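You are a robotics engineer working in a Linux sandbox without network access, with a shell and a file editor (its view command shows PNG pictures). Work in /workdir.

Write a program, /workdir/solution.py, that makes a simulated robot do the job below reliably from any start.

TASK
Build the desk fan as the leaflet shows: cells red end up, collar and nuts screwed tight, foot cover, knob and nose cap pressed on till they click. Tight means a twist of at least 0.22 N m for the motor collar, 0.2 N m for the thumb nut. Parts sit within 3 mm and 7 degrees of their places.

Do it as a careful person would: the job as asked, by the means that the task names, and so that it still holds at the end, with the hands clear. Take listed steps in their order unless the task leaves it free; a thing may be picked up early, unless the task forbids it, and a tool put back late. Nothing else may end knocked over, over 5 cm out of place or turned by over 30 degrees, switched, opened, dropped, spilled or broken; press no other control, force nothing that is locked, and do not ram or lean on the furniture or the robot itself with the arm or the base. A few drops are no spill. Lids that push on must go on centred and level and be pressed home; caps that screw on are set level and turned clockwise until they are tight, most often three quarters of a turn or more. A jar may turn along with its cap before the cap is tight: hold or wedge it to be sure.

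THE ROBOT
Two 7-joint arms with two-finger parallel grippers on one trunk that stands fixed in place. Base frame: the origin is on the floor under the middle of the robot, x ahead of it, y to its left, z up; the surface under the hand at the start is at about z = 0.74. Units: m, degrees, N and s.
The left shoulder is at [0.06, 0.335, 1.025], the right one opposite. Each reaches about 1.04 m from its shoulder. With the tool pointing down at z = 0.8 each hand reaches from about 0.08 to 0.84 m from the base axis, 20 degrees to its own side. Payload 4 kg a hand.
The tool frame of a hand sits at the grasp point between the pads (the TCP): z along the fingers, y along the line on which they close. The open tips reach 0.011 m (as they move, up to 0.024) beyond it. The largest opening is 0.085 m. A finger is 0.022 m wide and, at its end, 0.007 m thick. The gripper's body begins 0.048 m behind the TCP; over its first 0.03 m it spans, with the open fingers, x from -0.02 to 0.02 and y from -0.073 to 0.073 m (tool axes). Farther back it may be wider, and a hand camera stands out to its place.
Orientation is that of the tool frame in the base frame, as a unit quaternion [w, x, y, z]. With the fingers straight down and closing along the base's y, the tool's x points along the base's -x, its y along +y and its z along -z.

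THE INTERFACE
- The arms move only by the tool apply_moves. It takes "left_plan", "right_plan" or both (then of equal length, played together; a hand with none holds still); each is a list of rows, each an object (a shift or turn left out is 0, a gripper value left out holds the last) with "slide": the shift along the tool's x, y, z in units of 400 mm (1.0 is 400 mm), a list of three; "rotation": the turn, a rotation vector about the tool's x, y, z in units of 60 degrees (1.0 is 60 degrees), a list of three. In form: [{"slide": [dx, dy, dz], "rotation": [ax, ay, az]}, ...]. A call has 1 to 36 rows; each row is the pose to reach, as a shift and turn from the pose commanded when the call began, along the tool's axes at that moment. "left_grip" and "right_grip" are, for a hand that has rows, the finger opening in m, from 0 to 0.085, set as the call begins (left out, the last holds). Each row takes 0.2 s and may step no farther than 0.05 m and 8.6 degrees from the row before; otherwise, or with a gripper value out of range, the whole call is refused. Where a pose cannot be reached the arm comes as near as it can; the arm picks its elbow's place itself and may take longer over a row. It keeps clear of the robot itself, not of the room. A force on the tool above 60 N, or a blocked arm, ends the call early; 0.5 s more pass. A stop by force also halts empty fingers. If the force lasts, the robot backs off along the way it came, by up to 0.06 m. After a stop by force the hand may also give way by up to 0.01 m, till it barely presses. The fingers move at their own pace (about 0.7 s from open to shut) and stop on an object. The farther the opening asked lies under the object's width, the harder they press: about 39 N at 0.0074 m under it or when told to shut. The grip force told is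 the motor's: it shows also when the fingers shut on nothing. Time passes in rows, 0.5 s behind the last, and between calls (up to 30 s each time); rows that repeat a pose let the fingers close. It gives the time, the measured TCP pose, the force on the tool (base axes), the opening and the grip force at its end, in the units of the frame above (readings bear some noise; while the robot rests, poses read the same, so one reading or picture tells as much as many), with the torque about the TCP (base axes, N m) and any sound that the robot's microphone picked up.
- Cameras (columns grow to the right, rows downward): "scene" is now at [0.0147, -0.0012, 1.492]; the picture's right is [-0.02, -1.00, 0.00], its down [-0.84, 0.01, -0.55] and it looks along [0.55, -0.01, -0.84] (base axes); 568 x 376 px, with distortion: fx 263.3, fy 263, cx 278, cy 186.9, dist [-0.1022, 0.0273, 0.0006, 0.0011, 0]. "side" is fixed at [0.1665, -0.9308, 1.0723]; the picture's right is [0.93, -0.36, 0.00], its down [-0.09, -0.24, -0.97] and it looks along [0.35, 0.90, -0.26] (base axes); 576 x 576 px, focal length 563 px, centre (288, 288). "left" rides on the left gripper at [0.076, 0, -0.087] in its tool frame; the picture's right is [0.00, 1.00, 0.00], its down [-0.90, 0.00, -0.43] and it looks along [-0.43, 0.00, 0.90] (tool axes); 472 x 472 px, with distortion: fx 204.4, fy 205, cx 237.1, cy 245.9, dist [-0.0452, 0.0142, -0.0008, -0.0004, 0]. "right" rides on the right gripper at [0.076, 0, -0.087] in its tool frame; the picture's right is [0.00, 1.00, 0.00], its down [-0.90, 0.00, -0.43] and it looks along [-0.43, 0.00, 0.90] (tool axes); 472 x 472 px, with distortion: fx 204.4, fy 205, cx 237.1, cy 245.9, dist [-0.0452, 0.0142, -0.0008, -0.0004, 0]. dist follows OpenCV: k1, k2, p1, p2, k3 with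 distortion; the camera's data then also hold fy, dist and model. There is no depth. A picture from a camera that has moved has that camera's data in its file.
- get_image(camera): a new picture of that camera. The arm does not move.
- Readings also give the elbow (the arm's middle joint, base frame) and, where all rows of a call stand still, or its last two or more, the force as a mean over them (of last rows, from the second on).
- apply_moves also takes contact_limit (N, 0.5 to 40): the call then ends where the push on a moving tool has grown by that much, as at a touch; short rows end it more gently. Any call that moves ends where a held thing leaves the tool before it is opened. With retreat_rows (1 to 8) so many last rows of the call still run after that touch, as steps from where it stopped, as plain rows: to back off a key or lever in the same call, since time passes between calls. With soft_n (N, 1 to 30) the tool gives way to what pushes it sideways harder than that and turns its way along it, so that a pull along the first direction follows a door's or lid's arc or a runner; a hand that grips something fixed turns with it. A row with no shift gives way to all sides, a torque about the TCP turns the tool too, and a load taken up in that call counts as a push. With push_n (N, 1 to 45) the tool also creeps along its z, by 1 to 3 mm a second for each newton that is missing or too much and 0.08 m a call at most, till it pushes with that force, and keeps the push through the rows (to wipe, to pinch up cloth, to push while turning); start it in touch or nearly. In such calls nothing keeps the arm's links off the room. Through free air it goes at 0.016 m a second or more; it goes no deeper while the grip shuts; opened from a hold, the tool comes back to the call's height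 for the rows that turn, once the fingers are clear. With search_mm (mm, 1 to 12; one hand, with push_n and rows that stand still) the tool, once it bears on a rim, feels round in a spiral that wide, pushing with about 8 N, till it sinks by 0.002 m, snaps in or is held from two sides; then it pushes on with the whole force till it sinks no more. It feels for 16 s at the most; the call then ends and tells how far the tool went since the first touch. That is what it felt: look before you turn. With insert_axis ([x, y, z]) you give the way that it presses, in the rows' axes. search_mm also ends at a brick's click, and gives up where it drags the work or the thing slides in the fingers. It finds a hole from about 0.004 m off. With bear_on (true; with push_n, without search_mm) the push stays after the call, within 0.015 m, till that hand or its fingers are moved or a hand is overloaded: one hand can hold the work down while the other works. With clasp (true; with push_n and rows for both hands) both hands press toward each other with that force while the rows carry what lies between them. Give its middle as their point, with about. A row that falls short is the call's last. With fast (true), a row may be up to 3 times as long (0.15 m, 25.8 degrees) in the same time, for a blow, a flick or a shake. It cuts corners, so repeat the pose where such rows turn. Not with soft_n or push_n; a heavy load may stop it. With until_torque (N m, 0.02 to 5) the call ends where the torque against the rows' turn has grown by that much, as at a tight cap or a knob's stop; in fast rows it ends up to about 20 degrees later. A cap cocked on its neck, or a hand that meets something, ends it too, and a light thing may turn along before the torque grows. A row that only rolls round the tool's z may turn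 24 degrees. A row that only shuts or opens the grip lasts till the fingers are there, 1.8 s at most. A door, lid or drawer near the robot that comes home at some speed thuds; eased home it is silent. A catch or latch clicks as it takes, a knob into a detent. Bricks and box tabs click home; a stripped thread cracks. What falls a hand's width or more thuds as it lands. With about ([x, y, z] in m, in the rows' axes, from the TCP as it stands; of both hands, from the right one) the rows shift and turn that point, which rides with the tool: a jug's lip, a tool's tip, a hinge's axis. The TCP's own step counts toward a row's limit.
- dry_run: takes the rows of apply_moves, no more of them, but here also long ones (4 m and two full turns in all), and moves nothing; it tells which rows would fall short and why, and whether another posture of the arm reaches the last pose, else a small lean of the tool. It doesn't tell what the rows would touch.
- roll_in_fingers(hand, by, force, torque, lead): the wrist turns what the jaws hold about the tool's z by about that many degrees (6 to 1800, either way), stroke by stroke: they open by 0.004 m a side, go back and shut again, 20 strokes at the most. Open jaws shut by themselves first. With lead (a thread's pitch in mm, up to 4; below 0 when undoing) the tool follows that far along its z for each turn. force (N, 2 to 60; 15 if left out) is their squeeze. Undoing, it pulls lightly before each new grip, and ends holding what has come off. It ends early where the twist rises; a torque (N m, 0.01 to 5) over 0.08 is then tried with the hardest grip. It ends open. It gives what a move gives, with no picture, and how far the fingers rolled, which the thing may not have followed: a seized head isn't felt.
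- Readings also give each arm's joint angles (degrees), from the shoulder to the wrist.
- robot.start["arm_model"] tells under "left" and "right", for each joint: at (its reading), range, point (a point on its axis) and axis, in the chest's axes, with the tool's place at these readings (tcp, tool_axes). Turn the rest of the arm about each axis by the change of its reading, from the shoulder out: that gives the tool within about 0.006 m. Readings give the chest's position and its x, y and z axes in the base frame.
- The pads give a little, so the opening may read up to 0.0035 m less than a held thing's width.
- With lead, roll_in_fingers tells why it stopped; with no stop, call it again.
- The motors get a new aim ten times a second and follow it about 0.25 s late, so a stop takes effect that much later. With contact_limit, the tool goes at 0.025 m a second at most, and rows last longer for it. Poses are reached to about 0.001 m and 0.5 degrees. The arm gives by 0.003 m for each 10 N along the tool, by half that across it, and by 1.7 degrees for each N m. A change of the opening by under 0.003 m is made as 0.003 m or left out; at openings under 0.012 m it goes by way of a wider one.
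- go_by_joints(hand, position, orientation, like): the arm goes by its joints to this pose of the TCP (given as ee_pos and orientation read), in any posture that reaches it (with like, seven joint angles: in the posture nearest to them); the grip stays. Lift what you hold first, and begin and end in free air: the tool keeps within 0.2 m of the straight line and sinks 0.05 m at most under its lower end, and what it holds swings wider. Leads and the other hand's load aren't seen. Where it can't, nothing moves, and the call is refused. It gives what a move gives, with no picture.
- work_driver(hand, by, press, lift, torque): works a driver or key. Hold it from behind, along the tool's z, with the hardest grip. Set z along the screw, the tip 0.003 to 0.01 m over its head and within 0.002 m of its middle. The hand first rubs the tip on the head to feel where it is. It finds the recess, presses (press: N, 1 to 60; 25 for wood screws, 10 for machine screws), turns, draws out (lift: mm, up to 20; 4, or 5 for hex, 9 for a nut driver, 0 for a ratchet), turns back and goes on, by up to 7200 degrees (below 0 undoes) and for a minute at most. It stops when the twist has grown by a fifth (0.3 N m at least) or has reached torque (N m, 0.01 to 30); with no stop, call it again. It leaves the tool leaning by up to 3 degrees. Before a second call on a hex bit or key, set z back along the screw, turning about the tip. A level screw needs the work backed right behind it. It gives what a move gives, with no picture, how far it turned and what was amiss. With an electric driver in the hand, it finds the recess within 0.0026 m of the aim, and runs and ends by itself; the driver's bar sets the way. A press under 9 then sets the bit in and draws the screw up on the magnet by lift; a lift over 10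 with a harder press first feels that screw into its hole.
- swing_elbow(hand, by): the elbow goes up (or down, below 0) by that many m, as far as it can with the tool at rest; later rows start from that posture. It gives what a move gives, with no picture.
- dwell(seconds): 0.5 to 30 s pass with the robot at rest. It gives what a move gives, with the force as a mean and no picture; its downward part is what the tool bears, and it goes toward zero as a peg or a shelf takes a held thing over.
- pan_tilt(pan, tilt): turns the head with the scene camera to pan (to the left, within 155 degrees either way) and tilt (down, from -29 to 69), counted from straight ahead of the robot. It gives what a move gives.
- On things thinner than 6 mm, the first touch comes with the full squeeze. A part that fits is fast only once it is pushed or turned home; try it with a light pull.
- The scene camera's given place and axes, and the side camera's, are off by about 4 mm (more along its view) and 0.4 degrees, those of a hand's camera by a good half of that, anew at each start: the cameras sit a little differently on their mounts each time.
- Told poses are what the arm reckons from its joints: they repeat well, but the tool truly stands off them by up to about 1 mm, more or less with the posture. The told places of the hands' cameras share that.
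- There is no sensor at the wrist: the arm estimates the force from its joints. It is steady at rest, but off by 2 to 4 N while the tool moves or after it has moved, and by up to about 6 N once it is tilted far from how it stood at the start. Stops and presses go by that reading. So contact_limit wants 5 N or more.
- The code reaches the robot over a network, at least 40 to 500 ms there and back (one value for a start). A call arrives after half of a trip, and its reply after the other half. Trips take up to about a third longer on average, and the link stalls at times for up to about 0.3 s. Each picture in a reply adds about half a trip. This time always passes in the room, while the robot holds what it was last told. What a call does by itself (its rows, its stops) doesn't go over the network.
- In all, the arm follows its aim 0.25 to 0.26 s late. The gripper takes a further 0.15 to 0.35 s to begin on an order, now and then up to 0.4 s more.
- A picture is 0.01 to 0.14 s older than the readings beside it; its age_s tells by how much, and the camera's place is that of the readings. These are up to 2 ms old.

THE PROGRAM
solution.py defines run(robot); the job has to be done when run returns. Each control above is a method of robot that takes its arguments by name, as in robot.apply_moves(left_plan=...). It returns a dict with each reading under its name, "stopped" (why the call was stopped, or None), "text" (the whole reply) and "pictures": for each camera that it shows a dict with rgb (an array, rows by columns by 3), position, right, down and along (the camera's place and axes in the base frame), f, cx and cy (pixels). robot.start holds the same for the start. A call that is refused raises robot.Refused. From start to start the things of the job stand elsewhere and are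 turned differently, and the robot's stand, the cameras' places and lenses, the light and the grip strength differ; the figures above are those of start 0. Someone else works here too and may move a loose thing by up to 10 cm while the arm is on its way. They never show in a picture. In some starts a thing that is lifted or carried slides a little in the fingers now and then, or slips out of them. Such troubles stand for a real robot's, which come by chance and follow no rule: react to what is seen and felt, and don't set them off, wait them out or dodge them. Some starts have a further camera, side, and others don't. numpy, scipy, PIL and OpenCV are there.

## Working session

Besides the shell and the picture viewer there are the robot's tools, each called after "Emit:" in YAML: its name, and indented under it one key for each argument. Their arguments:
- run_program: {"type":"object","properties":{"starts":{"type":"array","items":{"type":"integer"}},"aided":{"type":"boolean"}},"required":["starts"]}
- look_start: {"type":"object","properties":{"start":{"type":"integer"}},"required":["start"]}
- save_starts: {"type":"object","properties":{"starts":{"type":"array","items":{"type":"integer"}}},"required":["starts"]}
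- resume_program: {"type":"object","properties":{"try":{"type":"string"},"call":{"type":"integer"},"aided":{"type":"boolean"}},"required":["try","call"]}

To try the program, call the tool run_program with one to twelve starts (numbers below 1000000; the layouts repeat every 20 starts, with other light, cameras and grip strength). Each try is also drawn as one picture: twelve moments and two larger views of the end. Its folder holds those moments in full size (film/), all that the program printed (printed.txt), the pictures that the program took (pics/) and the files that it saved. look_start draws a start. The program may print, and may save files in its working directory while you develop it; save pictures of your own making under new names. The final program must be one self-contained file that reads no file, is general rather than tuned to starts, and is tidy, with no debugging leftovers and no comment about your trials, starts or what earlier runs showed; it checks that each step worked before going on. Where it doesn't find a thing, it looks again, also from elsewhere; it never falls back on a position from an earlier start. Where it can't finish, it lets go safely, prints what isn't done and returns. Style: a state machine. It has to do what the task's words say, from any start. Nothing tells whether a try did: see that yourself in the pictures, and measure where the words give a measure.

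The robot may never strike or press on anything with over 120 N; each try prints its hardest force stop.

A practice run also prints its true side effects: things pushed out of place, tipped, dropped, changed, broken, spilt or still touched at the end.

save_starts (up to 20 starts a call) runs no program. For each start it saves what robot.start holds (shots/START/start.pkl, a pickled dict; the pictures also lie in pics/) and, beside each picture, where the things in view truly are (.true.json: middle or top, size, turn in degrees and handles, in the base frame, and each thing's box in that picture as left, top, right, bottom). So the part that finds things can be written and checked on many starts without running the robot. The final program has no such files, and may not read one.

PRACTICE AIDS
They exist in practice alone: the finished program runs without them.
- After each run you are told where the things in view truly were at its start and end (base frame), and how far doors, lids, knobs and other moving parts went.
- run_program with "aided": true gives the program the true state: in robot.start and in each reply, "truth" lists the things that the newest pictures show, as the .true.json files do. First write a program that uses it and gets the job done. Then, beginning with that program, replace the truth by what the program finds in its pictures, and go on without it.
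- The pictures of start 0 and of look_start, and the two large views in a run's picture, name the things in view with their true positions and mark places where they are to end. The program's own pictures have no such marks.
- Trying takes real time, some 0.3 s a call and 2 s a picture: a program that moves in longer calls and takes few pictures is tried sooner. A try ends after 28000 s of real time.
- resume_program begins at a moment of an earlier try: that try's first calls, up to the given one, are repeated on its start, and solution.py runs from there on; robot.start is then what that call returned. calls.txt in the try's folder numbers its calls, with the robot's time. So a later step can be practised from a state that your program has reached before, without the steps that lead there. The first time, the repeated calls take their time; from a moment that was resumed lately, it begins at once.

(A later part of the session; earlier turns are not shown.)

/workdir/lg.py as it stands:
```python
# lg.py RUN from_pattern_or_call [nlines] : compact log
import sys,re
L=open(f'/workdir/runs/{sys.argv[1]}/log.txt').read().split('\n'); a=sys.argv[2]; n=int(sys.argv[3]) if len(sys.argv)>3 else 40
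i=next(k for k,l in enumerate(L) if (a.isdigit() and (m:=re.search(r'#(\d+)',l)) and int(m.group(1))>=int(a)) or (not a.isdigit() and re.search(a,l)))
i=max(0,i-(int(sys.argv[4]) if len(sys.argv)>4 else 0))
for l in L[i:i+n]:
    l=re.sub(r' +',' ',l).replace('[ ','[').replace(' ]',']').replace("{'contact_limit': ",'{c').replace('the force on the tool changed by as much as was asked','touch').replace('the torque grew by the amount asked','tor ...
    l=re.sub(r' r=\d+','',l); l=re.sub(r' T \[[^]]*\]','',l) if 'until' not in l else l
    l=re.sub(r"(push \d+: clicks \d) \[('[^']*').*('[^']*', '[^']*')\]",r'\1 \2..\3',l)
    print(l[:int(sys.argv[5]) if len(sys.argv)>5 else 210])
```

```bash
cd /workdir; python lg.py 021_start4 'LOOK thumb nut' 50 0 170
```

```text
LOOK thumb nut #423 t=920 
 locate thumb nut [432.4 -390.2 744.3] t0.1 y0 c0.81 e0.66 n159 h0 m0.53 TRUTH d=[-12.6 -131.2 0.3] tilt 0 yaw -91.0 z [0.744, 0.757]
MAKE_PLAN thumb nut #427 t=928 
 plan 0.5s right seat 0 cost 0.1 w25 tip [0. 0. 4.2] | lean 0 tw -7 op 39 fall 0.0 c 0.0 [432.4 -390.2 744.3] t0.1 y165 | lean 0 tw -2 op 39 fall 0.0 c 0.0 [551. -29. 824
PICK thumb nut #427 t=928 
 still True [432.4 -390.1 744.3] t0.1 y165 c0.87 e0.55 n85 h0 m0.48 TRUTH d=[-12.6 -131.1 0.3] tilt 0 yaw -91.0 z [0.744, 0.757]
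 #430 4 {c8} [432.4 -390.2 772.3] w 0.0387 F [-1.5, 0.4, -0.6] 
 load [-0.2 -0.3 20.1] [-0.1 0.2 -0.2] w 0.0249 [0.47 84.] TRUTH d=[-12.6 -130.8 0.3] tilt 0 yaw -91.0 z [0.744, 0.757]
CARRY thumb nut #433 t=938 
 load [-0.2 0.1 20.1] [-0.1 0.3 -0.2] w 0.0249 [0.55 85.] TRUTH d=[107.5 229. 107.4] tilt 0 yaw -91.0 z [0.744, 0.757]
 base [610.6 -88.8 739.5] 0.06 [0.55 1366.]
INSERT thumb nut #435 t=944 
 #437 6 {c6} [551.2 -29.6 858.1] w 0.0249 F [-1.9, -2.2, 1.9] row 5: touch
SCREW thumb nut #437 t=948 gap 5.5
 #438 15 {'until_torque': 0.5} [551.5 -29.9 858.1] w 0.0249 F [0.6, -4.3, -1.4] T [-0.04, -0.26, -0.04] right hand out of reach, approached as far as the arm can: row 6 (
 #439 10 {'until_torque': 0.5} [551.5 -29.9 858.1] w 0.0249 F [0.6, -4.3, -1.5] T [-0.04, -0.27, -0.04] right hand out of reach, approached as far as the arm can: row 1 (
 #440 10 {'until_torque': 0.5} [550.2 -30. 857.9] w 0.0249 F [1.4, -3.1, -2.1] T [-0.01, -0.3, -0.07] right hand out of reach, approached as far as the arm can: row 1 (ro
 #441 11 {'until_torque': 0.5} [550.2 -30. 857.9] w 0.0249 F [1.4, -2.9, -1.6] T [0.0, -0.3, -0.07] right hand out of reach, approached as far as the arm can: row 1 (row 
 #442 10 {'until_torque': 0.5} [550.2 -30. 857.9] w 0.0249 F [1.3, -2.6, -1.7] T [0.04, -0.37, -0.06] right hand out of reach, approached as far as the arm can: row 1 (ro
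 #443 10 {'until_torque': 0.5} [550.2 -30. 857.9] w 0.0249 F [1.3, -2.6, -1.6] T [0.03, -0.37, -0.04] right hand out of reach, approached as far as the arm can: row 1 (ro
 #444 10 {'until_torque': 0.5} [550.2 -30. 857.9] w 0.0249 F [1.2, -2.6, -1.5] T [0.04, -0.4, -0.07] right hand out of reach, approached as far as the arm can: row 1 (row
 #445 10 {'until_torque': 0.5} [550.2 -30. 857.9] w 0.0249 F [1.2, -2.5, -1.5] T [0.04, -0.4, -0.08] right hand out of reach, approached as far as the arm can: row 1 (row
 #446 10 {'until_torque': 0.5} [550.2 -30. 857.9] w 0.0249 F [1.1, -2.6, -1.6] T [0.02, -0.41, -0.08] right hand out of reach, approached as far as the arm can: row 1 (ro
 #447 10 {'until_torque': 0.5} [550.2 -30. 857.9] w 0.0249 F [1.1, -2.6, -1.6] T [0.03, -0.43, -0.07] right hand out of reach, approached as far as the arm can: row 1 (ro
 #448 10 {'until_torque': 0.5} [550.2 -30. 857.9] w 0.0249 F [1.2, -2.6, -1.5] T [0.04, -0.41, -0.08] right hand out of reach, approached as far as the arm can: row 1 (ro
 #449 10 {'until_torque': 0.5} [550.2 -30. 857.9] w 0.0249 F [1.2, -2.6, -1.6] T [0.01, -0.43, -0.09] right hand out of reach, approached as far as the arm can: row 1 (ro
 #450 10 {'until_torque': 0.5} [550.2 -30. 857.9] w 0.0249 F [1.2, -2.6, -1.6] T [0.02, -0.42, -0.07] right hand out of reach, approached as far as the arm can: row 1 (ro
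 #451 10 {'until_torque': 0.5} [550.2 -30. 857.9] w 0.0249 F [1.2, -2.6, -1.7] T [0.05, -0.41, -0.08] right hand out of reach, approached as far as the arm can: row 1 (ro
 #452 10 {'until_torque': 0.5} [550.2 -30. 857.9] w 0.0249 F [1.2, -2.6, -1.6] T [0.02, -0.43, -0.07] right hand out of reach, approached as far as the arm can: row 1 (ro
 #453 10 {'until_torque': 0.5} [550.2 -30. 857.9] w 0.0249 F [1.2, -2.5, -1.6] T [0.01, -0.43, -0.08] right hand out of reach, approached as far as the arm can: row 1 (ro
 #454 10 {'until_torque': 0.5} [550.2 -30. 857.9] w 0.0249 F [1.2, -2.5, -1.6] T [0.0, -0.43, -0.09] right hand out of reach, approached as far as the arm can: row 1 (row
 #455 10 {'until_torque': 0.5} [550.2 -29.9 857.9] w 0.0249 F [1.1, -2.6, -1.5] T [0.03, -0.43, -0.09] right hand out of reach, approached as far as the arm can: row 1 (r
 #456 10 {'until_torque': 0.5} [550.2 -29.9 857.9] w 0.0249 F [1.2, -2.6, -1.6] T [0.03, -0.41, -0.08] right hand out of reach, approached as far as the arm can: row 1 (r
 #457 10 {'until_torque': 0.5} [550.2 -29.9 857.9] w 0.0249 F [1.3, -2.5, -1.6] T [0.01, -0.41, -0.11] right hand out of reach, approached as far as the arm can: row 1 (r
 #458 10 {'until_torque': 0.5} [550.2 -29.9 857.9] w 0.0249 F [1.2, -2.5, -1.6] T [0.02, -0.43, -0.11] right hand out of reach, approached as far as the arm can: row 1 (r
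 #459 10 {'until_torque': 0.5} [550.2 -29.9 857.9] w 0.0249 F [1.2, -2.6, -1.7] T [0.02, -0.43, -0.11] right hand out of reach, approached as far as the arm can: row 1 (r
 #460 10 {'until_torque': 0.5} [550.2 -29.9 857.9] w 0.0249 F [1.2, -2.5, -1.6] T [0.0, -0.43, -0.13] right hand out of reach, approached as far as the arm can: row 1 (ro
 #461 10 {'until_torque': 0.5} [550.2 -29.9 857.9] w 0.0249 F [1.1, -2.5, -1.6] T [0.02, -0.41, -0.1] right hand out of reach, approached as far as the arm can: row 1 (ro
 #462 10 {'until_torque': 0.5} [550.2 -29.9 857.9] w 0.0249 F [1.2, -2.6, -1.6] T [0.03, -0.42, -0.1] right hand out of reach, approached as far as the arm can: row 1 (ro
 #463 10 {'until_torque': 0.5} [550.2 -29.9 857.9] w 0.0249 F [1.2, -2.5, -1.6] T [0.03, -0.43, -0.1] right hand out of reach, approached as far as the arm can: row 1 (ro
 #464 10 {'until_torque': 0.5} [550.2 -29.9 857.9] w 0.0249 F [1.2, -2.6, -1.7] T [0.02, -0.42, -0.11] right hand out of reach, approached as far as the arm can: row 1 (r
 #465 10 {'until_torque': 0.5} [550.2 -29.9 857.9] w 0.0249 F [1.2, -2.6, -1.7] T [0.02, -0.43, -0.1] right hand out of reach, approached as far as the arm can: row 1 (ro
 #466 10 {'until_torque': 0.5} [550.2 -29.9 857.9] w 0.0249 F [1.2, -2.6, -1.5] T [0.03, -0.43, -0.11] right hand out of reach, approached as far as the arm can: row 1 (r
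 #467 10 {'until_torque': 0.5} [550.2 -29.9 857.9] w 0.0249 F [1.3, -2.6, -1.7] T [0.04, -0.41, -0.1] right hand out of reach, approached as far as the arm can: row 1 (ro
 #468 10 {'until_torque': 0.5} [550.2 -29.9 857.9] w 0.0249 F [1.3, -2.5, -1.6] T [0.01, -0.41, -0.1] right hand out of reach, approached as far as the arm can: row 1 (ro
 #469 10 {'until_torque': 0.5} [550.2 -29.9 857.9] w 0.0249 F [1.2, -2.6, -1.7] T [0.03, -0.42, -0.09] right hand out of reach, approached as far as the arm can: row 1 (r
 #470 10 {'until_torque': 0.5} [550.2 -29.9 857.9] w 0.0249 F [1.2, -2.5, -1.7] T [0.02, -0.41, -0.1] right hand out of reach, approached as far as the arm can: row 1 (ro
 #471 10 {'until_torque': 0.5} [550.2 -29.9 857.9] w 0.0249 F [1.3, -2.6, -1.7] T [0.03, -0.4, -0.1] right hand out of reach, approached as far as the arm can: row 1 (row
 #472 10 {'until_torque': 0.5} [550.2 -29.9 857.9] w 0.0249 F [1.2, -2.4, -1.7] T [0.0, -0.43, -0.09] right hand out of reach, approached as far as the arm can: row 1 (ro
 #473 10 {'until_torque': 0.5} [550.1 -29.9 857.9] w 0.0249 F [1.2, -2.5, -1.7] T [0.01, -0.41, -0.1] right hand out of reach, approached as far as the arm can: row 1 (ro
```

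```bash
cd /workdir; for s in 1 4 5 6 8 9 11 12 13 14 15 16; do echo -n "$s: "; grep -c 'out of reach' runs/021_start$s/log.txt; grep 'out of reach' runs/021_start$s/log.txt | head -2 | sed -E 's/ w 0.*(right|left) hand out of reach, approached as far as the arm can//' | tr -s ' '| cut -c1-220; done; python lg.py 021_start5 'LOOK foot cover' 24 0 230
```

```text
1: 0
4: 5650
 #438 15 {'until_torque': 0.5} [551.5 -29.9 858.1]: row 6 (row 6: joint 7 at its end (1 is at the shoulder); short by 0.0 m and 10.0 degrees)
 #439 10 {'until_torque': 0.5} [551.5 -29.9 858.1]: row 1 (row 1: joint 7 at its end (1 is at the shoulder); short by 0.0 m and 8.0 degrees)
5: 0
6: 0
8: 0
9: 0
11: 0
12: 0
13: 0
14: 0
15: 0
16: 0
LOOK foot cover #163 t=387 
 search foot cover 3.2s: [682.4 309. 759.4] t90.1 y148 c0.92 e0.94 n459 h1.0 m1.00 | [741.2 461.5 759.7] t90.0 y-133 c0.56 e0.37 n277 h1.0 m0.24
 locate foot cover [682.4 309. 759.4] t90.1 y148 c0.93 e0.94 n459 h1.0 m1.01 TRUTH d=[1.6 0.9 -0.6] tilt 90 yaw -147.0 z [0.74, 0.78]
MAKE_PLAN foot cover #168 t=399 
 plan 4.8s left seat None cost 3.1 w69 tip [-2. 48. 34.5] | lean 0 tw 30 op 83 fall 0.0 c 0.1 [682.4 309. 759.4] t90.1 y148 | lean 0 tw 56 op 83 fall 0.0 c 3.0 [719.1 323.9 760.] t90.0 y-30
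PICK foot cover #168 t=399 
 still True [682.3 309. 759.6] t90.1 y174 c0.91 e0.73 n188 h0 m0.67 TRUTH d=[1.4 0.9 -0.5] tilt 90 yaw -147.0 z [0.74, 0.78]
 #171 6 {c8} [704.2 364. 774.] w 0.0851 F [-1.9, -0.3, 1.2] 
 load [-1. -0.7 5.4] [0.1 -0.7 -0.5] w 0.0689 [0.81 135.] TRUTH d=[0.8 0.5 -0.5] tilt 90 yaw -147.0 z [0.74, 0.78]
CARRY foot cover #174 t=416 
 load [-1. -0.2 5.7] [0.1 -1. -0.] w 0.0689 [0.89 156.] TRUTH d=[-0.1 0.2 -1.1] tilt 90 yaw -120.0 z [0.754, 0.795]
PUT_DOWN foot cover #176 t=419 
 #177 6 {c6} [715.1 383.2 774.5] w 0.0689 F [0.5, 0.6, 3.2] 
LOOK foot cover #178 t=424 
 locate foot cover [721.1 324. 759.2] t90.2 y175 c0.91 e0.93 n430 h1.0 m0.98 TRUTH d=[1.2 1.2 -0.9] tilt 90 yaw -120.0 z [0.74, 0.78]
MAKE_PLAN foot cover #183 t=432 
 plan 8.3s left seat None cost 3.2 w69 tip [-2. 48. 34.5] | lean 0 tw 56 op 83 fall 0.0 c 0.2 [721.1 324. 759.2] t90.2 y175 | lean 0 tw 56 op 83 fall 0.0 c 3.0 [719.1 323.9 760.] t90.0 y-30
PICK foot cover #183 t=432 
 still True [720.9 324.1 759.4] t90.2 y-159 c0.94 e0.66 n192 h0 m0.62 TRUTH d=[1. 1.2 -0.8] tilt 90 yaw -120.0 z [0.74, 0.78]
 #186 6 {c8} [715.1 383.3 773.2] w 0.0832 F [1.3, 2.8, 0.2] 
 load [-0.5 -0.1 5.3] [0.2 -0.4 0.3] w 0.0693 [0.9 156.] TRUTH d=[-0. -0. -0.8] tilt 90 yaw -120.0 z [0.74, 0.78]
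CARRY foot cover #189 t=448 
 load [-0.3 0.1 5.6] [0.2 -0.8 0.5] w 0.0693 [0.92 158.] TRUTH d=[0.2 0.5 -0.9] tilt 90 yaw -120.0 z [0.755, 0.795]
PUT_DOWN foot cover #191 t=450 
```

```bash
cd /workdir; python lg.py 021_start14 'LOOK foot cover' 200 0 200 | grep -v '^ base\|^ still' | awk '/LOOK speed knob/{exit} {print}'
```

```text
LOOK foot cover #193 t=479 
 locate foot cover [859.3 263.2 758.9] t89.9 y128 c0.91 e0.88 n447 h1.0 m0.92 TRUTH d=[-0.5 -0.7 -1.] tilt 90 yaw 26.0 z [0.74, 0.78]
MAKE_PLAN foot cover #198 t=492 
 plan 1.4s left seat None cost 4.5 w69 tip [0.4 40.8 34.5] | lean 37 tw 45 op 83 fall 0.0 c 1.2 [859.3 263.2 758.9] t89.9 y128 | lean 53 tw -111 op 83 fall 0.0 c 3.3 [898. 211.9 798.] t90.0 y-135
PICK foot cover #198 t=492 
 #201 7 {c8} [829.3 210.2 772.3] w 0.0851 F [-0.3, 0.4, -0.6] 
 load [-0.6 0.9 4.9] [0. 0.7 0.] w 0.0688 [0.79 174.] TRUTH d=[0.1 -1. -0.8] tilt 90 yaw 27.0 z [0.74, 0.781]
CARRY foot cover #204 t=504 
 #205 28 {} [843.8 216.1 911.4] w 0.0 F [-0.1, -0.6, -3.2] row 12: the held thing left the tool
DROPPED foot cover #205 t=508 
>> The foot cover has slipped out of the fingers.
BACK_OFF foot cover #205 t=508 
LOOK foot cover #206 t=509 
 search foot cover 6.3s: [940.4 379.9 797.9] t89.9 y90 c0.77 e0.37 n362 h0 m0.29
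 locate foot cover [940.4 379.9 797.9] t89.9 y90 c0.78 e0.37 n362 h0 m0.29 TRUTH d=[157.9 101.8 38.] tilt 90 yaw -14.0 z [0.74, 0.78]
LOOK foot cover #214 t=523 
 search foot cover 4.6s: [799.7 257.5 759.9] t90.0 y63 c0.66 e0.56 n545 h0 m0.37
 locate foot cover False False
SEARCH foot cover #222 t=541 
 search foot cover 2.5s: [824.9 310.3 759.3] t90.0 y178 c0.92 e0.88 n470 h0 m0.81 | [932.9 417.5 760.] t90.0 y-91 c0.78 e0.29 n283 h0 m0.22
LOOK foot cover #226 t=552 
 search foot cover 3.4s: [808. 243.5 759.2] t89.9 y-61 c0.92 e0.80 n933 h0 m0.73
 locate foot cover [825. 310.4 759.3] t90.1 y-63 c0.93 e0.80 n933 h0 m0.74 TRUTH d=[-0.5 -1. -0.8] tilt 90 yaw -14.0 z [0.74, 0.78]
MAKE_PLAN foot cover #234 t=568 
 plan 1.5s left seat None cost 4.1 w69 tip [1.5 39.5 34.5] | lean 45 tw -15 op 83 fall 0.0 c 1.7 [825. 310.4 759.3] t90.1 y-63 | lean 45 tw -96 op 83 fall 0.0 c 2.4 [843.5 239.1 798.] t90.0 y-120
PICK foot cover #234 t=568 
 #237 7 {c8} [766.2 288.9 772.5] w 0.0851 F [-0.7, -1.6, -3.3] 
 load [0.4 1.2 5.1] [0.6 -0. -0.6] w 0.0688 [0.9 238.] TRUTH d=[-0.8 -1.2 -0.7] tilt 90 yaw -14.0 z [0.74, 0.78]
CARRY foot cover #240 t=584 
 load [1.9 0. 4.] [0.5 0. -0.5] w 0.0688 [0.68 208.] TRUTH d=[-1. -1. 0.3] tilt 90 yaw -123.0 z [0.753, 0.869]
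PUT_DOWN foot cover #242 t=590 
 #243 6 {c6} [807.5 245.6 850.5] w 0.0688 F [-0.1, 0.1, 0.7] row 6: touch
LOOK foot cover #244 t=594 
 locate foot cover [843.8 238.4 797.5] t90.2 y-120 c0.94 e0.90 n263 h1.0 m0.97 TRUTH d=[-0.1 -0.2 -0.6] tilt 90 yaw 150.0 z [0.74, 0.856]
MAKE_PLAN foot cover #249 t=605 
 plan 0.1s left seat 0 cost 4.4 w40 tip [0. -10.6 51.2] | lean 53 tw -37 op 54 fall 0.0 c 2.4 [843.8 238.4 797.5] t90.2 y-120 | lean 37 tw 120 op 54 fall 0.0 c 2.0 [555.1 -140.1 758.6] t0.0 y0
PICK foot cover #249 t=605 
 #252 18 {c8} [784.3 273. 799.1] w 0.0536 F [-2.0, -1.9, -3.4] 
 load [5. 0.6 10.5] [0.7 0.2 0.] w 0.0401 [0.8 225.] TRUTH d=[-0.5 -0.3 -1.] tilt 90 yaw 61.0 z [0.74, 0.856]
CARRY foot cover #255 t=619 
 load [6.4 0. 13.7] [0.3 -0.1 0.1] w 0.0401 [0.5 239.] TRUTH d=[-0.5 -0.6 0.8] tilt 2 yaw -89.0 z [0.847, 0.92]
 load [7.5 -0.1 14.3] [0.1 -1.4 0.2] w 0.0401 [0.83 239.] TRUTH d=[-0.5 -0.5 -0.4] tilt 2 yaw -89.0 z [0.847, 0.92]
 slid? True 0.7s
 load [7.5 -0.1 14.3] [0.1 -1.4 0.2] w 0.0401 [0.83 239.] TRUTH d=[-0.5 -0.5 -0.4] tilt 2 yaw -89.0 z [0.847, 0.92]
>> The foot cover has slid in the fingers.
NEW_GOAL foot cover #257 t=626 
 plan 0.0s left seat 0 cost 4.4 w40 tip [0.1 -10.7 55.] | lean 55 tw -38 op 54 fall 0.0 c 2.4 [843.8 238.4 797.5] t90.2 y-120 | lean 36 tw 121 op 54 fall 0.0 c 1.9 [555.1 -140.1 758.6] t0.0 y0
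CARRY foot cover #257 t=626 
 load [7.9 0.4 14.3] [0. -0.1 0.] w 0.0401 [0.82 237.] TRUTH d=[0.2 -1.2 -0.9] tilt 0 yaw -89.0 z [0.853, 0.922]
INSERT foot cover #259 t=630 
 #261 23 {c6} [556. -137.8 831.6] w 0.0401 F [0.2, 0.4, 0.8] 
PRESS foot cover #261 t=637 gap 0.4
 push 22: clicks 1 '831.6/4'..'830.4/17snap', '830.4/-2' 
CHECK foot cover #271 t=651 
>> The foot cover is in its place.
 check choose [555.4 -139.7 757.3] t0.5 y-0 c0.94 e0.84 n385 h1.0 m0.77 off [-0.6 -0.4 -0.7] TRUTH d=[0.9 -0.6 -0.5] tilt 0 yaw -90.0 z [0.758, 0.827]
```

```bash
cd /workdir; python lg.py 021_start14 'LOOK drum' 48 0 200 
```

```text
LOOK drum #359 t=814 
 locate drum [717.6 62. 739.1] t0.2 y89 c0.90 e0.80 n1269 h0 m0.71 TRUTH d=[-0.4 -0.1 -0.9] tilt 0 yaw 89.0 z [0.74, 0.796]
MAKE_PLAN drum #364 t=828 
 plan 0.5s left seat 0 cost 0.6 w5 tip [72.5 -3.3 39.4] | lean 8 tw 17 op 19 fall 0.0 c 0.1 [717.6 62. 739.1] t0.2 y89 | lean 8 tw 36 op 19 fall 0.0 c 0.3 [659.6 -139.3 757.9] t0.0 y90
PICK drum #364 t=828 
 still True [717.5 61.9 739.1] t0.2 y89 c0.89 e0.78 n542 h0 m0.69 TRUTH d=[-0.5 -0.1 -0.9] tilt 0 yaw 89.0 z [0.74, 0.796]
 #367 6 {c8} [718.9 134.1 802.8] w 0.0188 F [1.5, 0.1, 0.1] 
 load [-2.3 -0.8 17.6] [-0.4 0.1 -0.9] w 0.0055 [0.33 394.] TRUTH d=[-2.2 0.4 -0.8] tilt 0 yaw 92.0 z [0.74, 0.797]
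CARRY drum #370 t=839 
 load [-2.5 -0.2 17.7] [-0.4 0.2 -1.8] w 0.0055 [0.48 394.] TRUTH d=[-1.3 -0. -0.7] tilt 0 yaw 92.0 z [0.851, 0.908]
 base [660.6 -139.2 740.2] 0.05 [0.56 690.]
INSERT drum #372 t=844 
 #374 23 {c6} [660.5 -67.2 820.5] w 0.0055 F [0.0, 2.7, -0.3] 
RELEASE drum #374 t=851 gap -1.1
CHECK drum #375 t=853 
>> The drum is in its place.
 check choose [660.9 -139.8 757.3] t0.4 y90 c0.86 e0.76 n1205 h0 m0.55 off [0.4 -0.8 -0.4] TRUTH d=[-0.4 0.8 -0.3] tilt 0 yaw 90.0 z [0.758, 0.814]
LOOK front guard #380 t=860 
 locate front guard [537.2 235.6 738.9] t0.1 y81 c0.99 e0.76 n1263 h0 m0.75 TRUTH d=[0.2 -0.4 -1.1] tilt 0 yaw -99.0 z [0.74, 0.754]
MAKE_PLAN front guard #384 t=869 
 plan 0.2s left seat 0 cost 1.0 w36 tip [-4.8 0. 7.7] | lean 15 tw 4 op 50 fall 0.0 c 0.2 [537.2 235.6 738.9] t0.1 y171 | lean 15 tw 42 op 50 fall 0.0 c 0.6 [660.6 -139.2 813.9] t0.0 y-180
PICK front guard #384 t=869 
 still True [537.1 235.5 739.] t0.2 y171 c0.98 e0.78 n489 h0 m0.76 TRUTH d=[0.2 -0.5 -1.] tilt 0 yaw -99.0 z [0.74, 0.754]
 #387 4 {c8} [536.1 235.2 769.2] w 0.0503 F [-1.2, -1.3, 0.2] 
 load [-4.3 1. 20.3] [-0.1 0.4 0.] w 0.0359 [0.74 391.] TRUTH d=[0.2 -0.9 -0.9] tilt 0 yaw -99.0 z [0.74, 0.754]
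CARRY front guard #390 t=879 
 load [-4.6 1. 20.1] [-0.1 0.6 0.4] w 0.0359 [0.46 389.] TRUTH d=[1.1 -0.7 -1.7] tilt 2 yaw -88.0 z [0.851, 0.87]
 base [661.1 -139.9 740.1] 0.25 [0.54 576.]
INSERT front guard #392 t=886 
 #394 9 {c6} [660.4 -139.6 866.3] w 0.0359 F [0.9, 0.1, 1.7] row 4: touch
 #395 2 {'push_n': 8, 'search_mm': 4} [660.7 -130.5 860.6] w 0.0359 F [0.1, -1.1, -0.8] row 2: it sank and bears again, or is held from two sides the left tool went since the first touch: [0.0, 0.009,
 #397 6 {c6} [660.9 -130.8 859.5] w 0.0359 F [1.3, 0.8, -0.4] row 3: touch
 #398 2 {'push_n': 20, 'search_mm': 4} [665.7 -133.6 845.9] w 0.0359 F [-0.4, 1.9, 2.1] row 2: it sank and bears again, or is held from two sides the left tool went since the first touch: [0.0045, -0.
 #400 3 {c6} [665.6 -133.6 845.8] w 0.0359 F [-1.0, 1.0, 0.7] row 3: touch
RELEASE front guard #400 t=919 gap 2.3
CHECK front guard #401 t=921 
 check look [662.3 -138.9 818.7] t0.1 y-178 c0.63 e0.31 n1201 h0 m0.17 off [0.1 0.5 0.2] TRUTH d=[-3.8 -5.4 0.5] tilt 3 yaw -85.0 z [0.814, 0.836]
LOOK front guard #406 t=929 
 search front guard 2.4s: [664.7 -134.2 817.] t3.1 y6 c0.94 e0.77 n2674 h0 m0.62
 locate front guard [664.7 -134.2 817.] t3.1 y6 c0.96 e0.77 n2674 h0 m0.74 TRUTH d=[-1. -0.1 -1.] tilt 3 yaw -85.0 z [0.814, 0.836]
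MAKE_PLAN front guard #415 t=950 
 plan 0.1s right seat 0 cost 0.1 w36 tip [0. 0. 5.3] | lean 3 tw -13 op 50 fall 0.0 c 0.0 [664.7 -134.2 817.] t3.1 y-174 | lean 0 tw -18 op 50 fall 0.0 c 0.0 [661.1 -139.9 813.8] t0.0 y-180
PICK front guard #415 t=950 
 still True [664.7 -134.1 817.] t3.2 y-174 c0.96 e0.76 n505 h0 m0.73 TRUTH d=[-0.9 -0.1 -1.] tilt 3 yaw -85.0 z [0.814, 0.836]
 #418 4 {c8} [665.9 -133.5 844.6] w 0.0503 F [-0.7, 0.5, 0.5] 
 load [-0.6 -0.3 18.9] [0.1 -0.4 -0.2] w 0.0359 [0.71 420.] TRUTH d=[-0.4 -0.1 -0.9] tilt 3 yaw -84.0 z [0.814, 0.836]
CARRY front guard #421 t=964 
 load [-0.8 -0.5 18.9] [0.2 -0.4 -0.4] w 0.0359 [0.3 419.] TRUTH d=[-0.9 0.2 0.] tilt 10 yaw -90.0 z [0.84, 0.881]
```

```bash
cd /workdir; wc -l src/*.py; cat src/a_geometry.py src/b_shapes.py
```

```text
  245 src/a_geometry.py
  145 src/b_shapes.py
  319 src/c_vision.py
  330 src/d_bench.py
  231 src/e_arm.py
  131 src/f_plan.py
  417 src/g_machine.py
   96 src/z_dev.py
 1914 total
"""Builds the desk fan of the leaflet with a two-armed robot.

The program keeps a model of the bench made of boxes and tubes, fits it to the hand cameras' pictures,
and takes each part through the states LOOK, PLAN, PICK, CARRY, FIT and CHECK. A part that was moved,
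slipped or fell goes to SEARCH, and is set upright by PUT_DOWN if it needs that.
Poses are 4 x 4 matrices in the robot's base frame. Shapes are written in mm, all else is in m and degrees.
"""
import contextlib
import functools
import itertools
from dataclasses import dataclass

import cv2
import numpy as np
from scipy.ndimage import gaussian_filter1d, maximum_filter1d
from scipy.spatial import cKDTree
from scipy.spatial.transform import Rotation

MM = 0.001
X, Y, Z = np.eye(3)


# ---------------------------------------------------------------- poses

def turn(axis, degrees=1.0):
    return cv2.Rodrigues(np.radians(degrees) * np.asarray(axis, float))[0]


def turn_of(matrix):
    """The rotation vector of a rotation matrix, in degrees."""
    return Rotation.from_matrix(matrix).as_rotvec(degrees=True)


def frame(origin=(0, 0, 0), axes=np.eye(3)):
    pose = np.eye(4)
    pose[:3, :3], pose[:3, 3] = axes, origin
    return pose


def inverse(pose):
    return frame(-pose[:3, :3].T @ pose[:3, 3], pose[:3, :3].T)


def apply(pose, points):
    return np.asarray(points) @ pose[:3, :3].T + pose[:3, 3]


def shifted(pose, shift):
    return frame(pose[:3, 3] + shift, pose[:3, :3])


def turned(pose, rotation, about):
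    return frame(about + rotation @ (pose[:3, 3] - about), rotation @ pose[:3, :3])


def norm(vector):
    return np.linalg.norm(vector, axis=-1)


def unit(vector):
    return vector / np.maximum(norm(vector), 1e-12)[..., None]


def angle(a, b):
    return np.degrees(np.arccos(np.clip(np.sum(unit(a) * unit(b), axis=-1), -1, 1)))


def swing(a, b):
    """The shortest rotation that takes direction a to direction b."""
    axis = np.cross(a, b)
    return turn(unit(axis) if norm(axis) > 1e-9 else X, angle(a, b))


def heading(degrees):
    return turn(Z, degrees)[:, 0]


def bearing(vector):
    return np.degrees(np.arctan2(vector[1], vector[0]))


def wrap(degrees):
    return (degrees + 180) % 360 - 180


def spaced(low, high, gap):
    return np.linspace(low, high, max(2, int(np.ceil((high - low) / gap)) + 1))


# ---------------------------------------------------------------- solids

SKIN = 0.25 * MM    # solids are this much smaller to a ray, so that they do not hide their own edges
CLOUD_GAP = 4 * MM


def segment(a, b):
    """Points along an edge, each followed by the edge's direction."""
    along = spaced(0, 1, min(0.25, 2 * MM / norm(b - a)))[1:-1, None]
    return np.hstack([a + along * (b - a), np.tile(unit(b - a), (len(along), 1))])


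class Box:
    """edges names what shows in a picture: t the top, s the sides, b the bottom."""

    def __init__(self, x, y, z, colour=None, edges=''):
        self.low, self.high = np.sort(np.array([x, y, z], float) * MM).T
        self.colour, self.edges = colour, edges
        self.corners = np.array(list(itertools.product(*zip(self.low, self.high))))

    def hit(self, eye, rays):
        a, b = (self.low + SKIN - eye) / rays, (self.high - SKIN - eye) / rays
        near, far = np.minimum(a, b).max(axis=1), np.maximum(a, b).min(axis=1)
        return np.where((near < far) & (near > 0), near, np.inf)

    def outline(self, eye):
        pairs = {'b': ((0, 2), (2, 6), (6, 4), (4, 0)), 't': ((1, 3), (3, 7), (7, 5), (5, 1)),
                 's': ((0, 1), (2, 3), (4, 5), (6, 7))}
        return [segment(self.corners[i], self.corners[j]) for edge in self.edges for i, j in pairs[edge]]

    def cloud(self):
        grid = np.stack(np.meshgrid(*map(spaced, self.low, self.high, [CLOUD_GAP] * 3)), -1).reshape(-1, 3)
        return grid[(np.isclose(grid, self.low) | np.isclose(grid, self.high)).any(axis=1)]


class Tube:
    """An upright cylinder. edges as for Box, and i the bore's top edge, u its bottom edge."""

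    def __init__(self, z, radius, bore=0, colour=None, edges='', at=(0, 0)):
        self.at, self.z = np.array(at) * MM, np.array(z) * MM
        self.radius, self.bore = radius * MM, bore * MM
        self.colour, self.edges = colour, edges
        self.corners = np.vstack([self.circle(self.radius, height, np.inf)[:, :3] for height in self.z])

    def circle(self, radius, height, gap):
        a = np.linspace(0, 2 * np.pi, max(16, int(2 * np.pi * radius / gap)), endpoint=False)
        c, s = np.cos(a), np.sin(a)
        return np.column_stack([self.at[0] + radius * c, self.at[1] + radius * s, height + 0 * a, -s, c, 0 * a])

    def hit(self, eye, rays):
        offset = eye[:2] - self.at
        a, b = rays[:, 0] ** 2 + rays[:, 1] ** 2, rays[:, :2] @ offset

        def span(radius):
            root = np.sqrt(np.maximum(b * b - a * (offset @ offset - radius ** 2), 0))
            return (-b - root) / a, (-b + root) / a

        low, high = (self.z[0] + SKIN - eye[2]) / rays[:, 2], (self.z[1] - SKIN - eye[2]) / rays[:, 2]
        near, far = span(self.radius - SKIN)
        near, far = np.maximum(near, np.minimum(low, high)), np.minimum(far, np.maximum(low, high))
        if self.bore:
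            first, last = span(self.bore + SKIN)
            near = np.where((first <= near) & (near < last), last, near)
        return np.where((near < far) & (near > 0), near, np.inf)

    def outline(self, eye):
        circles = {'t': (self.radius, self.z[1]), 'b': (self.radius, self.z[0]),
                   'i': (self.bore, self.z[1]), 'u': (self.bore, self.z[0])}
        lines = [self.circle(*circles[edge], 2 * MM) for edge in self.edges if edge != 's']
        offset = eye[:2] - self.at
        if 's' in self.edges and norm(offset) > self.radius:
            half = np.degrees(np.arccos(self.radius / norm(offset)))
            for side in (-half, half):
                point = self.at + self.radius * heading(bearing(offset) + side)[:2]
                lines.append(segment(np.append(point, self.z[0]), np.append(point, self.z[1])))
        return lines

    def cloud(self):
        walls = [(r, z) for z in spaced(*self.z, CLOUD_GAP) for r in {self.radius, self.bore or self.radius}]
        faces = [(r, z) for z in self.z for r in spaced(self.bore, self.radius, CLOUD_GAP)[:-1]]
        return np.vstack([self.circle(r, z, CLOUD_GAP)[:, :3] for r, z in walls + faces])


class Shape:
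    """Solids in one frame. The open ones (grids, blades) are in a hand's way but hide nothing.

    The shape is searched for by the colours of its first few solids, its marks.
    """

    def __init__(self, *solids, open_solids=(), marks=1):
        self.solids, self.open_solids, self.marks = solids, open_solids, solids[:marks]
        self.corners = np.vstack([solid.corners for solid in (*solids, *open_solids)])
        self.middle = (self.corners.min(axis=0) + self.corners.max(axis=0)) / 2
        self.radius = norm(self.corners - self.middle).max()
        self._cloud = None

    @property
    def cloud(self):
        if self._cloud is None:
            self._cloud = np.vstack([solid.cloud() for solid in (*self.solids, *self.open_solids)])
        return self._cloud

    def hits(self, pose, eye, rays, solids=None):
        """For each solid and each ray from the eye, how far away the ray meets it."""
        eye, rays = apply(inverse(pose), eye), rays @ pose[:3, :3] + 1e-12
        return np.array([solid.hit(eye, rays) for solid in solids or self.solids])


@dataclass(eq=False)
class Body:
    shape: Shape
    pose: np.ndarray = None

    @property
    def middle(self):
        return apply(self.pose, self.shape.middle)


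def first_hit(bodies, eye, rays):
    """How far each ray goes before it meets one of the bodies."""
    distance = np.full(len(rays), np.inf)
    for body in bodies:
        offset = body.middle - eye
        near = offset @ offset - np.maximum(rays @ offset, 0) ** 2 < body.shape.radius ** 2
        if near.any():
            distance[near] = np.minimum(distance[near], body.shape.hits(body.pose, eye, rays[near]).min(axis=0))
    return distance


class Skyline:
    """The uppermost points of a cloud, and the floor under them."""

    def __init__(self, cloud, floor=None):
        cloud = cloud[np.argsort(-cloud[:, 2])]
        cells = np.round(cloud[:, :2] / (2.5 * MM)).astype(int) @ (1, 4000)
        self.points, self.floor = cloud[np.unique(cells, return_index=True)[1]], floor
        self.x, self.y = self.points[:, 0].copy(), self.points[:, 1].copy()

    def rise(self, pose, boxes):
        """How far boxes in the pose's frame have to rise to be over it all; below zero if they are."""
        corners = apply(pose, np.where(np.array(list(itertools.product((0, 1), repeat=3)))[:, None], boxes[:, 1], boxes[:, 0]))
        rise = (self.floor(corners) - corners[..., 2]).max() if self.floor else -1.0
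        up = pose[2, :3] + 1e-9
        for box, low, high in zip(boxes, corners.min(axis=0), corners.max(axis=0)):
            under = self.points[(self.x > low[0]) & (self.x < high[0]) & (self.y > low[1]) & (self.y < high[1])]
            if len(under) and under[:, 2].max() - low[2] > rise:
                ends = (box[:, None] - (under - pose[:3, 3]) @ pose[:3, :3]) / up
                enter, leave = ends.min(axis=0).max(axis=1), ends.max(axis=0).min(axis=1)
                rise = max(rise, -enter[enter < leave].min(initial=1.0))
        return rise


def solid_boxes(shape, gap):
    """Boxes round a shape's solids, as low and high corners."""
    return np.array([[solid.corners.min(axis=0) - gap * (1 - Z), solid.corners.max(axis=0) + gap * (1 - Z)]
                     for solid in (*shape.solids, *shape.open_solids)])


# ---------------------------------------------------------------- the things on the bench

CORNERS = [(-59.7, 59.7), (59.7, 59.7), (59.7, -59.7), (-59.7, -59.7)]
FOOT_X = -105

# The base's and the jig's origin is on the table under the fan's axis.
BASE = Shape(
    Tube((5, 17), 75, 71, 'teal', 'ti'), Tube((5, 25), 18.75, 14.5, 'teal', 'ti'), Tube((5, 10), 26, 0, 'teal'),
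    Box((-125, -85), (-58, 58), (5, 17), 'teal', 't'), Box((-85, -73), (-25, 25), (5, 17), 'teal'),
    Box((FOOT_X - 13.6, FOOT_X + 13.6), (-15.6, 15.6), (17, 29), 'teal', 't'),
    *[Tube((17, 31), 16, 9.5, 'teal', 't', at=(FOOT_X, y)) for y in (-36, 36)],
    *[Tube((5, 17), 9.5, 0, 'teal', 't', at=at) for at in CORNERS],
    *[Tube((17, 97), 2.5, at=at) for at in CORNERS],
    open_solids=[Tube((8, 10), 71, 26)])
JIG = Shape(
    Box((-140, 92), (-95, 95), (0, 5), 'red', 't'),
    Box((-138, -126), (-45, 45), (5, 16), 'red'), Box((76, 90), (-19, 19), (5, 16), 'red'),
    *[Box(x, (side * y[0], side * y[1]), (5, 16), 'red')
      for x, y in (((-120, -90), (59, 71)), ((-19, 19), (76, 90))) for side in (-1, 1)])
TRAY_FLOOR = 4 * MM
TRAY_HALF = np.array([149, 145]) * MM
TRAY = Shape(*[Box((side * 146, side * 149), (-145, 145), (0, 10), 'tray') for side in (-1, 1)],
             *[Box((-149, 149), (side * 142, side * 145), (0, 10), 'tray') for side in (-1, 1)])
TRAY_OUTLINE = Shape(Box((-149, 149), (-145, 145), (0, 9), 'tray', 't'))
LEAFLET_WIDTH, LEAFLET_LEAN = 0.42, 25
LEAFLET = Shape(Box((0, 3), (-220, 220), (0, 300), 'white'))
CELL_HOLDER = Shape(Tube((0, 18), 12, 9.5))


@dataclass
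class Grip:
    """A way to take a part: the pads close across width at centre and reach depth beyond it, if they can."""
    centre: tuple
    width: float
    depth: tuple            # the least and the best
    across: tuple = None    # the closing direction; any across the part's axis if None
    fits: bool = True       # whether the part may go into its seat in this grip

    def __post_init__(self):
        self.centre, self.width, self.depth = np.array(self.centre) * MM, self.width * MM, np.array(self.depth) * MM


@dataclass(eq=False)
class Kind:
    """A part's origin is the middle of its underside, its z is up when it is in its seat."""
    name: str
    shape: Shape
    grips: list
    seats: list         # in the base's frame
    entry: float        # this far above the seat the part meets the seat's rim or pin
    joint: str = 'slide'
    symmetry: int = 0   # the part looks alike after a turn of so many degrees; 0 for any turn
    reversible: bool = False
    catch: float = 0    # this far above the seat its thread or its catch begins
    pitch: float = 0
    hole: tuple = None  # the end, 0 or 1, at which alone a hole along its axis shows, and its radius

    def __post_init__(self):
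        self.seats = np.array(self.seats) * MM
        self.entry, self.catch, self.pitch = self.entry * MM, self.catch * MM, self.pitch * MM


def lugs(height, colour, edges):
    return [Tube((0, height), 9, 3.15, colour, edges, at=at) for at in CORNERS]


MOTOR = Kind('motor', Shape(Tube((22, 26), 5, 0, 'brass', 'ts'), Tube((0, 22), 14, 0, 'steel', 'tsb'),
                            Tube((26, 56), 2.4, 0, 'steel', 's')),
             [Grip((0, 0, 18), 28, (1, 9))], [(0, 0, 10)], 15)
COLLAR = Kind('motor collar', Shape(Tube((11, 14), 24, 8.6, 'dark', 'tis'), Tube((0, 11), 24, 19.5, 'dark', 'sbu')),
              [Grip((0, 0, 8), 48, (0, 6))], [(0, 0, 20)], 6.5, 'screw', catch=5, pitch=1)
SWITCH = Kind('speed switch', Shape(Box((-10, 10), (-12, 12), (0, 56), 'dark', 'tsb'), Tube((56, 80), 2.3, 0, None, 's')),
              [Grip((0, 0, 42), 20, (2, 12), X), Grip((0, 0, 42), 24, (2, 12), Y)], [(FOOT_X, 0, 18)], 11, symmetry=180)
CELL = Kind('cell', Shape(Tube((0, 64), 9, 0, 'blue', 'tsb'), Tube((64, 64.7), 7.5, 4, 'red', 't'),
                          Tube((64, 65), 4), Tube((63.5, 64.3), 9.1, 7.5), marks=2),
            [Grip((0, 0, 48), 18, (2, 12))], [(FOOT_X, 36, 18), (FOOT_X, -36, 18)], 13)
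CELL_IN_HOLDER = Shape(*CELL.shape.solids, *CELL_HOLDER.solids, marks=2)
COVER = Kind('foot cover', Shape(Box((-20, 20), (-58, 58), (0, 69), 'white', 'tsb')),
             [Grip((0, 0, 57), 40, (2, 14), X)]
             + [Grip((0, 44, z), 40, (4, 14), X, False) for z in (14, 55)]
             + [Grip((x, 48, 34.5), 69, (4, 12), Z, False) for x in (-10, 10)],
             [(FOOT_X, 0, 18)], 80, 'click', catch=3, symmetry=180, hole=(1, 3.5))
KNOB = Kind('speed knob', Shape(Tube((8, 13), 11, 0, 'teal', 'ts'), Tube((0, 8), 11, 2.6, 'teal', 'sbu')),
            [Grip((0, 0, 7), 22, (1, 5))], [(FOOT_X, 0, 88)], 10, 'click', catch=3, hole=(0, 2.6))
ROTOR = Kind('rotor', Shape(Tube((0, 21), 14, 2.7, 'white', 'ti'), open_solids=[Tube((0, 13), 62, 14, 'white')]),
             [Grip((0, 0, 18), 28, (0, 4))], [(0, 0, 36.5)], 29.5)
CAP = Kind('nose cap', Shape(Tube((0, 7.5), 12, 2.6, 'dark', 'sbu'), Tube((7.5, 10.5), 10.5, 0, 'dark'),
                             Tube((10.5, 13), 6.5, 0, 'dark')),
           [Grip((0, 0, 5), 24, (0, 4))], [(0, 0, 58)], 8, 'click', catch=2, hole=(0, 2.6))
DRUM = Kind('drum', Shape(Tube((0, 56), 75, 70, 'teal', 'tib'), *lugs(56, 'teal', 'tis')),
            [Grip((*72.5 * heading(a)[:2], 46), 5, (2, 12), heading(a))
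             for a in (0, -15, 15)],
            [(0, 0, 17.5)], 79.5, symmetry=90, reversible=True)
GUARD = Kind('front guard', Shape(Tube((3, 14), 18, 0, 'teal', 't'), Tube((0, 3), 75, 70, 'white', 'ti'),
                                  *lugs(3, 'white', 'ti'), open_solids=[Tube((0, 3), 70)]),
             [Grip((0, 0, 9), 36, (0, 5))], [(0, 0, 73.7)], 23.5, symmetry=90)
BUSH = Kind('bush', Shape(Tube((0, 7.2), 8, 2.9, 'orange', 'tsbiu')),
            [Grip((0, 0, 4), 16, (0, 3))], [(*at, 77) for at in CORNERS], 20, reversible=True)
NUT = Kind('thumb nut', Shape(Tube((0, 12), 12.5, 2.8, 'dark', 'tsbiu')),
           [Grip((0, 0, 8), 25, (0, 5))], [(*at, 85) for at in CORNERS], 12, 'screw', catch=5.5, pitch=0.8)

LEAFLET_ORDER = [MOTOR, COLLAR, SWITCH, CELL, COVER, KNOB, ROTOR, CAP, DRUM, GUARD, BUSH, NUT]


# ---------------------------------------------------------------- the hand

PAD_HALF = 11 * MM
CAMERA = np.array([76, 0, -87]) * MM


def fingertip(opening):
    """How far the fingertips reach beyond the TCP: they swing on links as they close."""
    return 0.011 + (np.sqrt(0.0573 ** 2 - (opening / 2 - 0.0046) ** 2) - 0.043) * 0.915


def finger_spans(opening, tip):
    """The x, y and z spans of one finger's pad, back and links, in mm."""
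    half, tip = opening / 2 / MM, tip / MM
    return [((-11, 11), (half, half + 7), (tip - 38, tip)),
            ((-11, 11), (half, half + 13.5), (tip - 45, tip - 7)),
            ((-19, 19), (half - 3, half + 34), (tip - 55, tip - 40)),
            ((-19, 19), (half - 8, min(76, half + 47)), (tip - 70, tip - 55))]


PALM = [((-20, 20), (-76, 76), (-100, -55)), ((-20, 20), (-25, 25), (-55, -47))]
WRIST = [((-56, 40), (-40, 40), (-200, -80)), ((40, 99), (-14, 14), (-120, -84)),
         ((33, 82), (-46, 46), (-167, -138)), ((-48, 48), (-48, 48), (-360, -200))]


def hand_shape(opening):
    """What of the hand shows in its camera's pictures."""
    fingers = [Box(x, np.multiply(side, y), z) for x, y, z in finger_spans(opening, fingertip(opening)) for side in (-1, 1)]
    return Shape(*fingers, *[Box(*spans) for spans in PALM])


@functools.lru_cache(256)
def hand_boxes(width, opening, gap):
    """Boxes, as low and high corners, round the hand while it closes from opening to width."""
    fingers = np.array(finger_spans(opening, fingertip(width or opening))).transpose(0, 2, 1) * MM
    fingers += gap * np.array([Y - X, X + Y])
    fingers[:, 0, 1] -= gap + (opening - width) / 2 - 1.5 * MM * (width > 0)
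    rest = np.array(PALM + WRIST).transpose(0, 2, 1) * MM + gap * np.array([-X - Y, X + Y])
    return np.concatenate([fingers, np.sort(fingers * (1, -1, 1), axis=1), rest])
```

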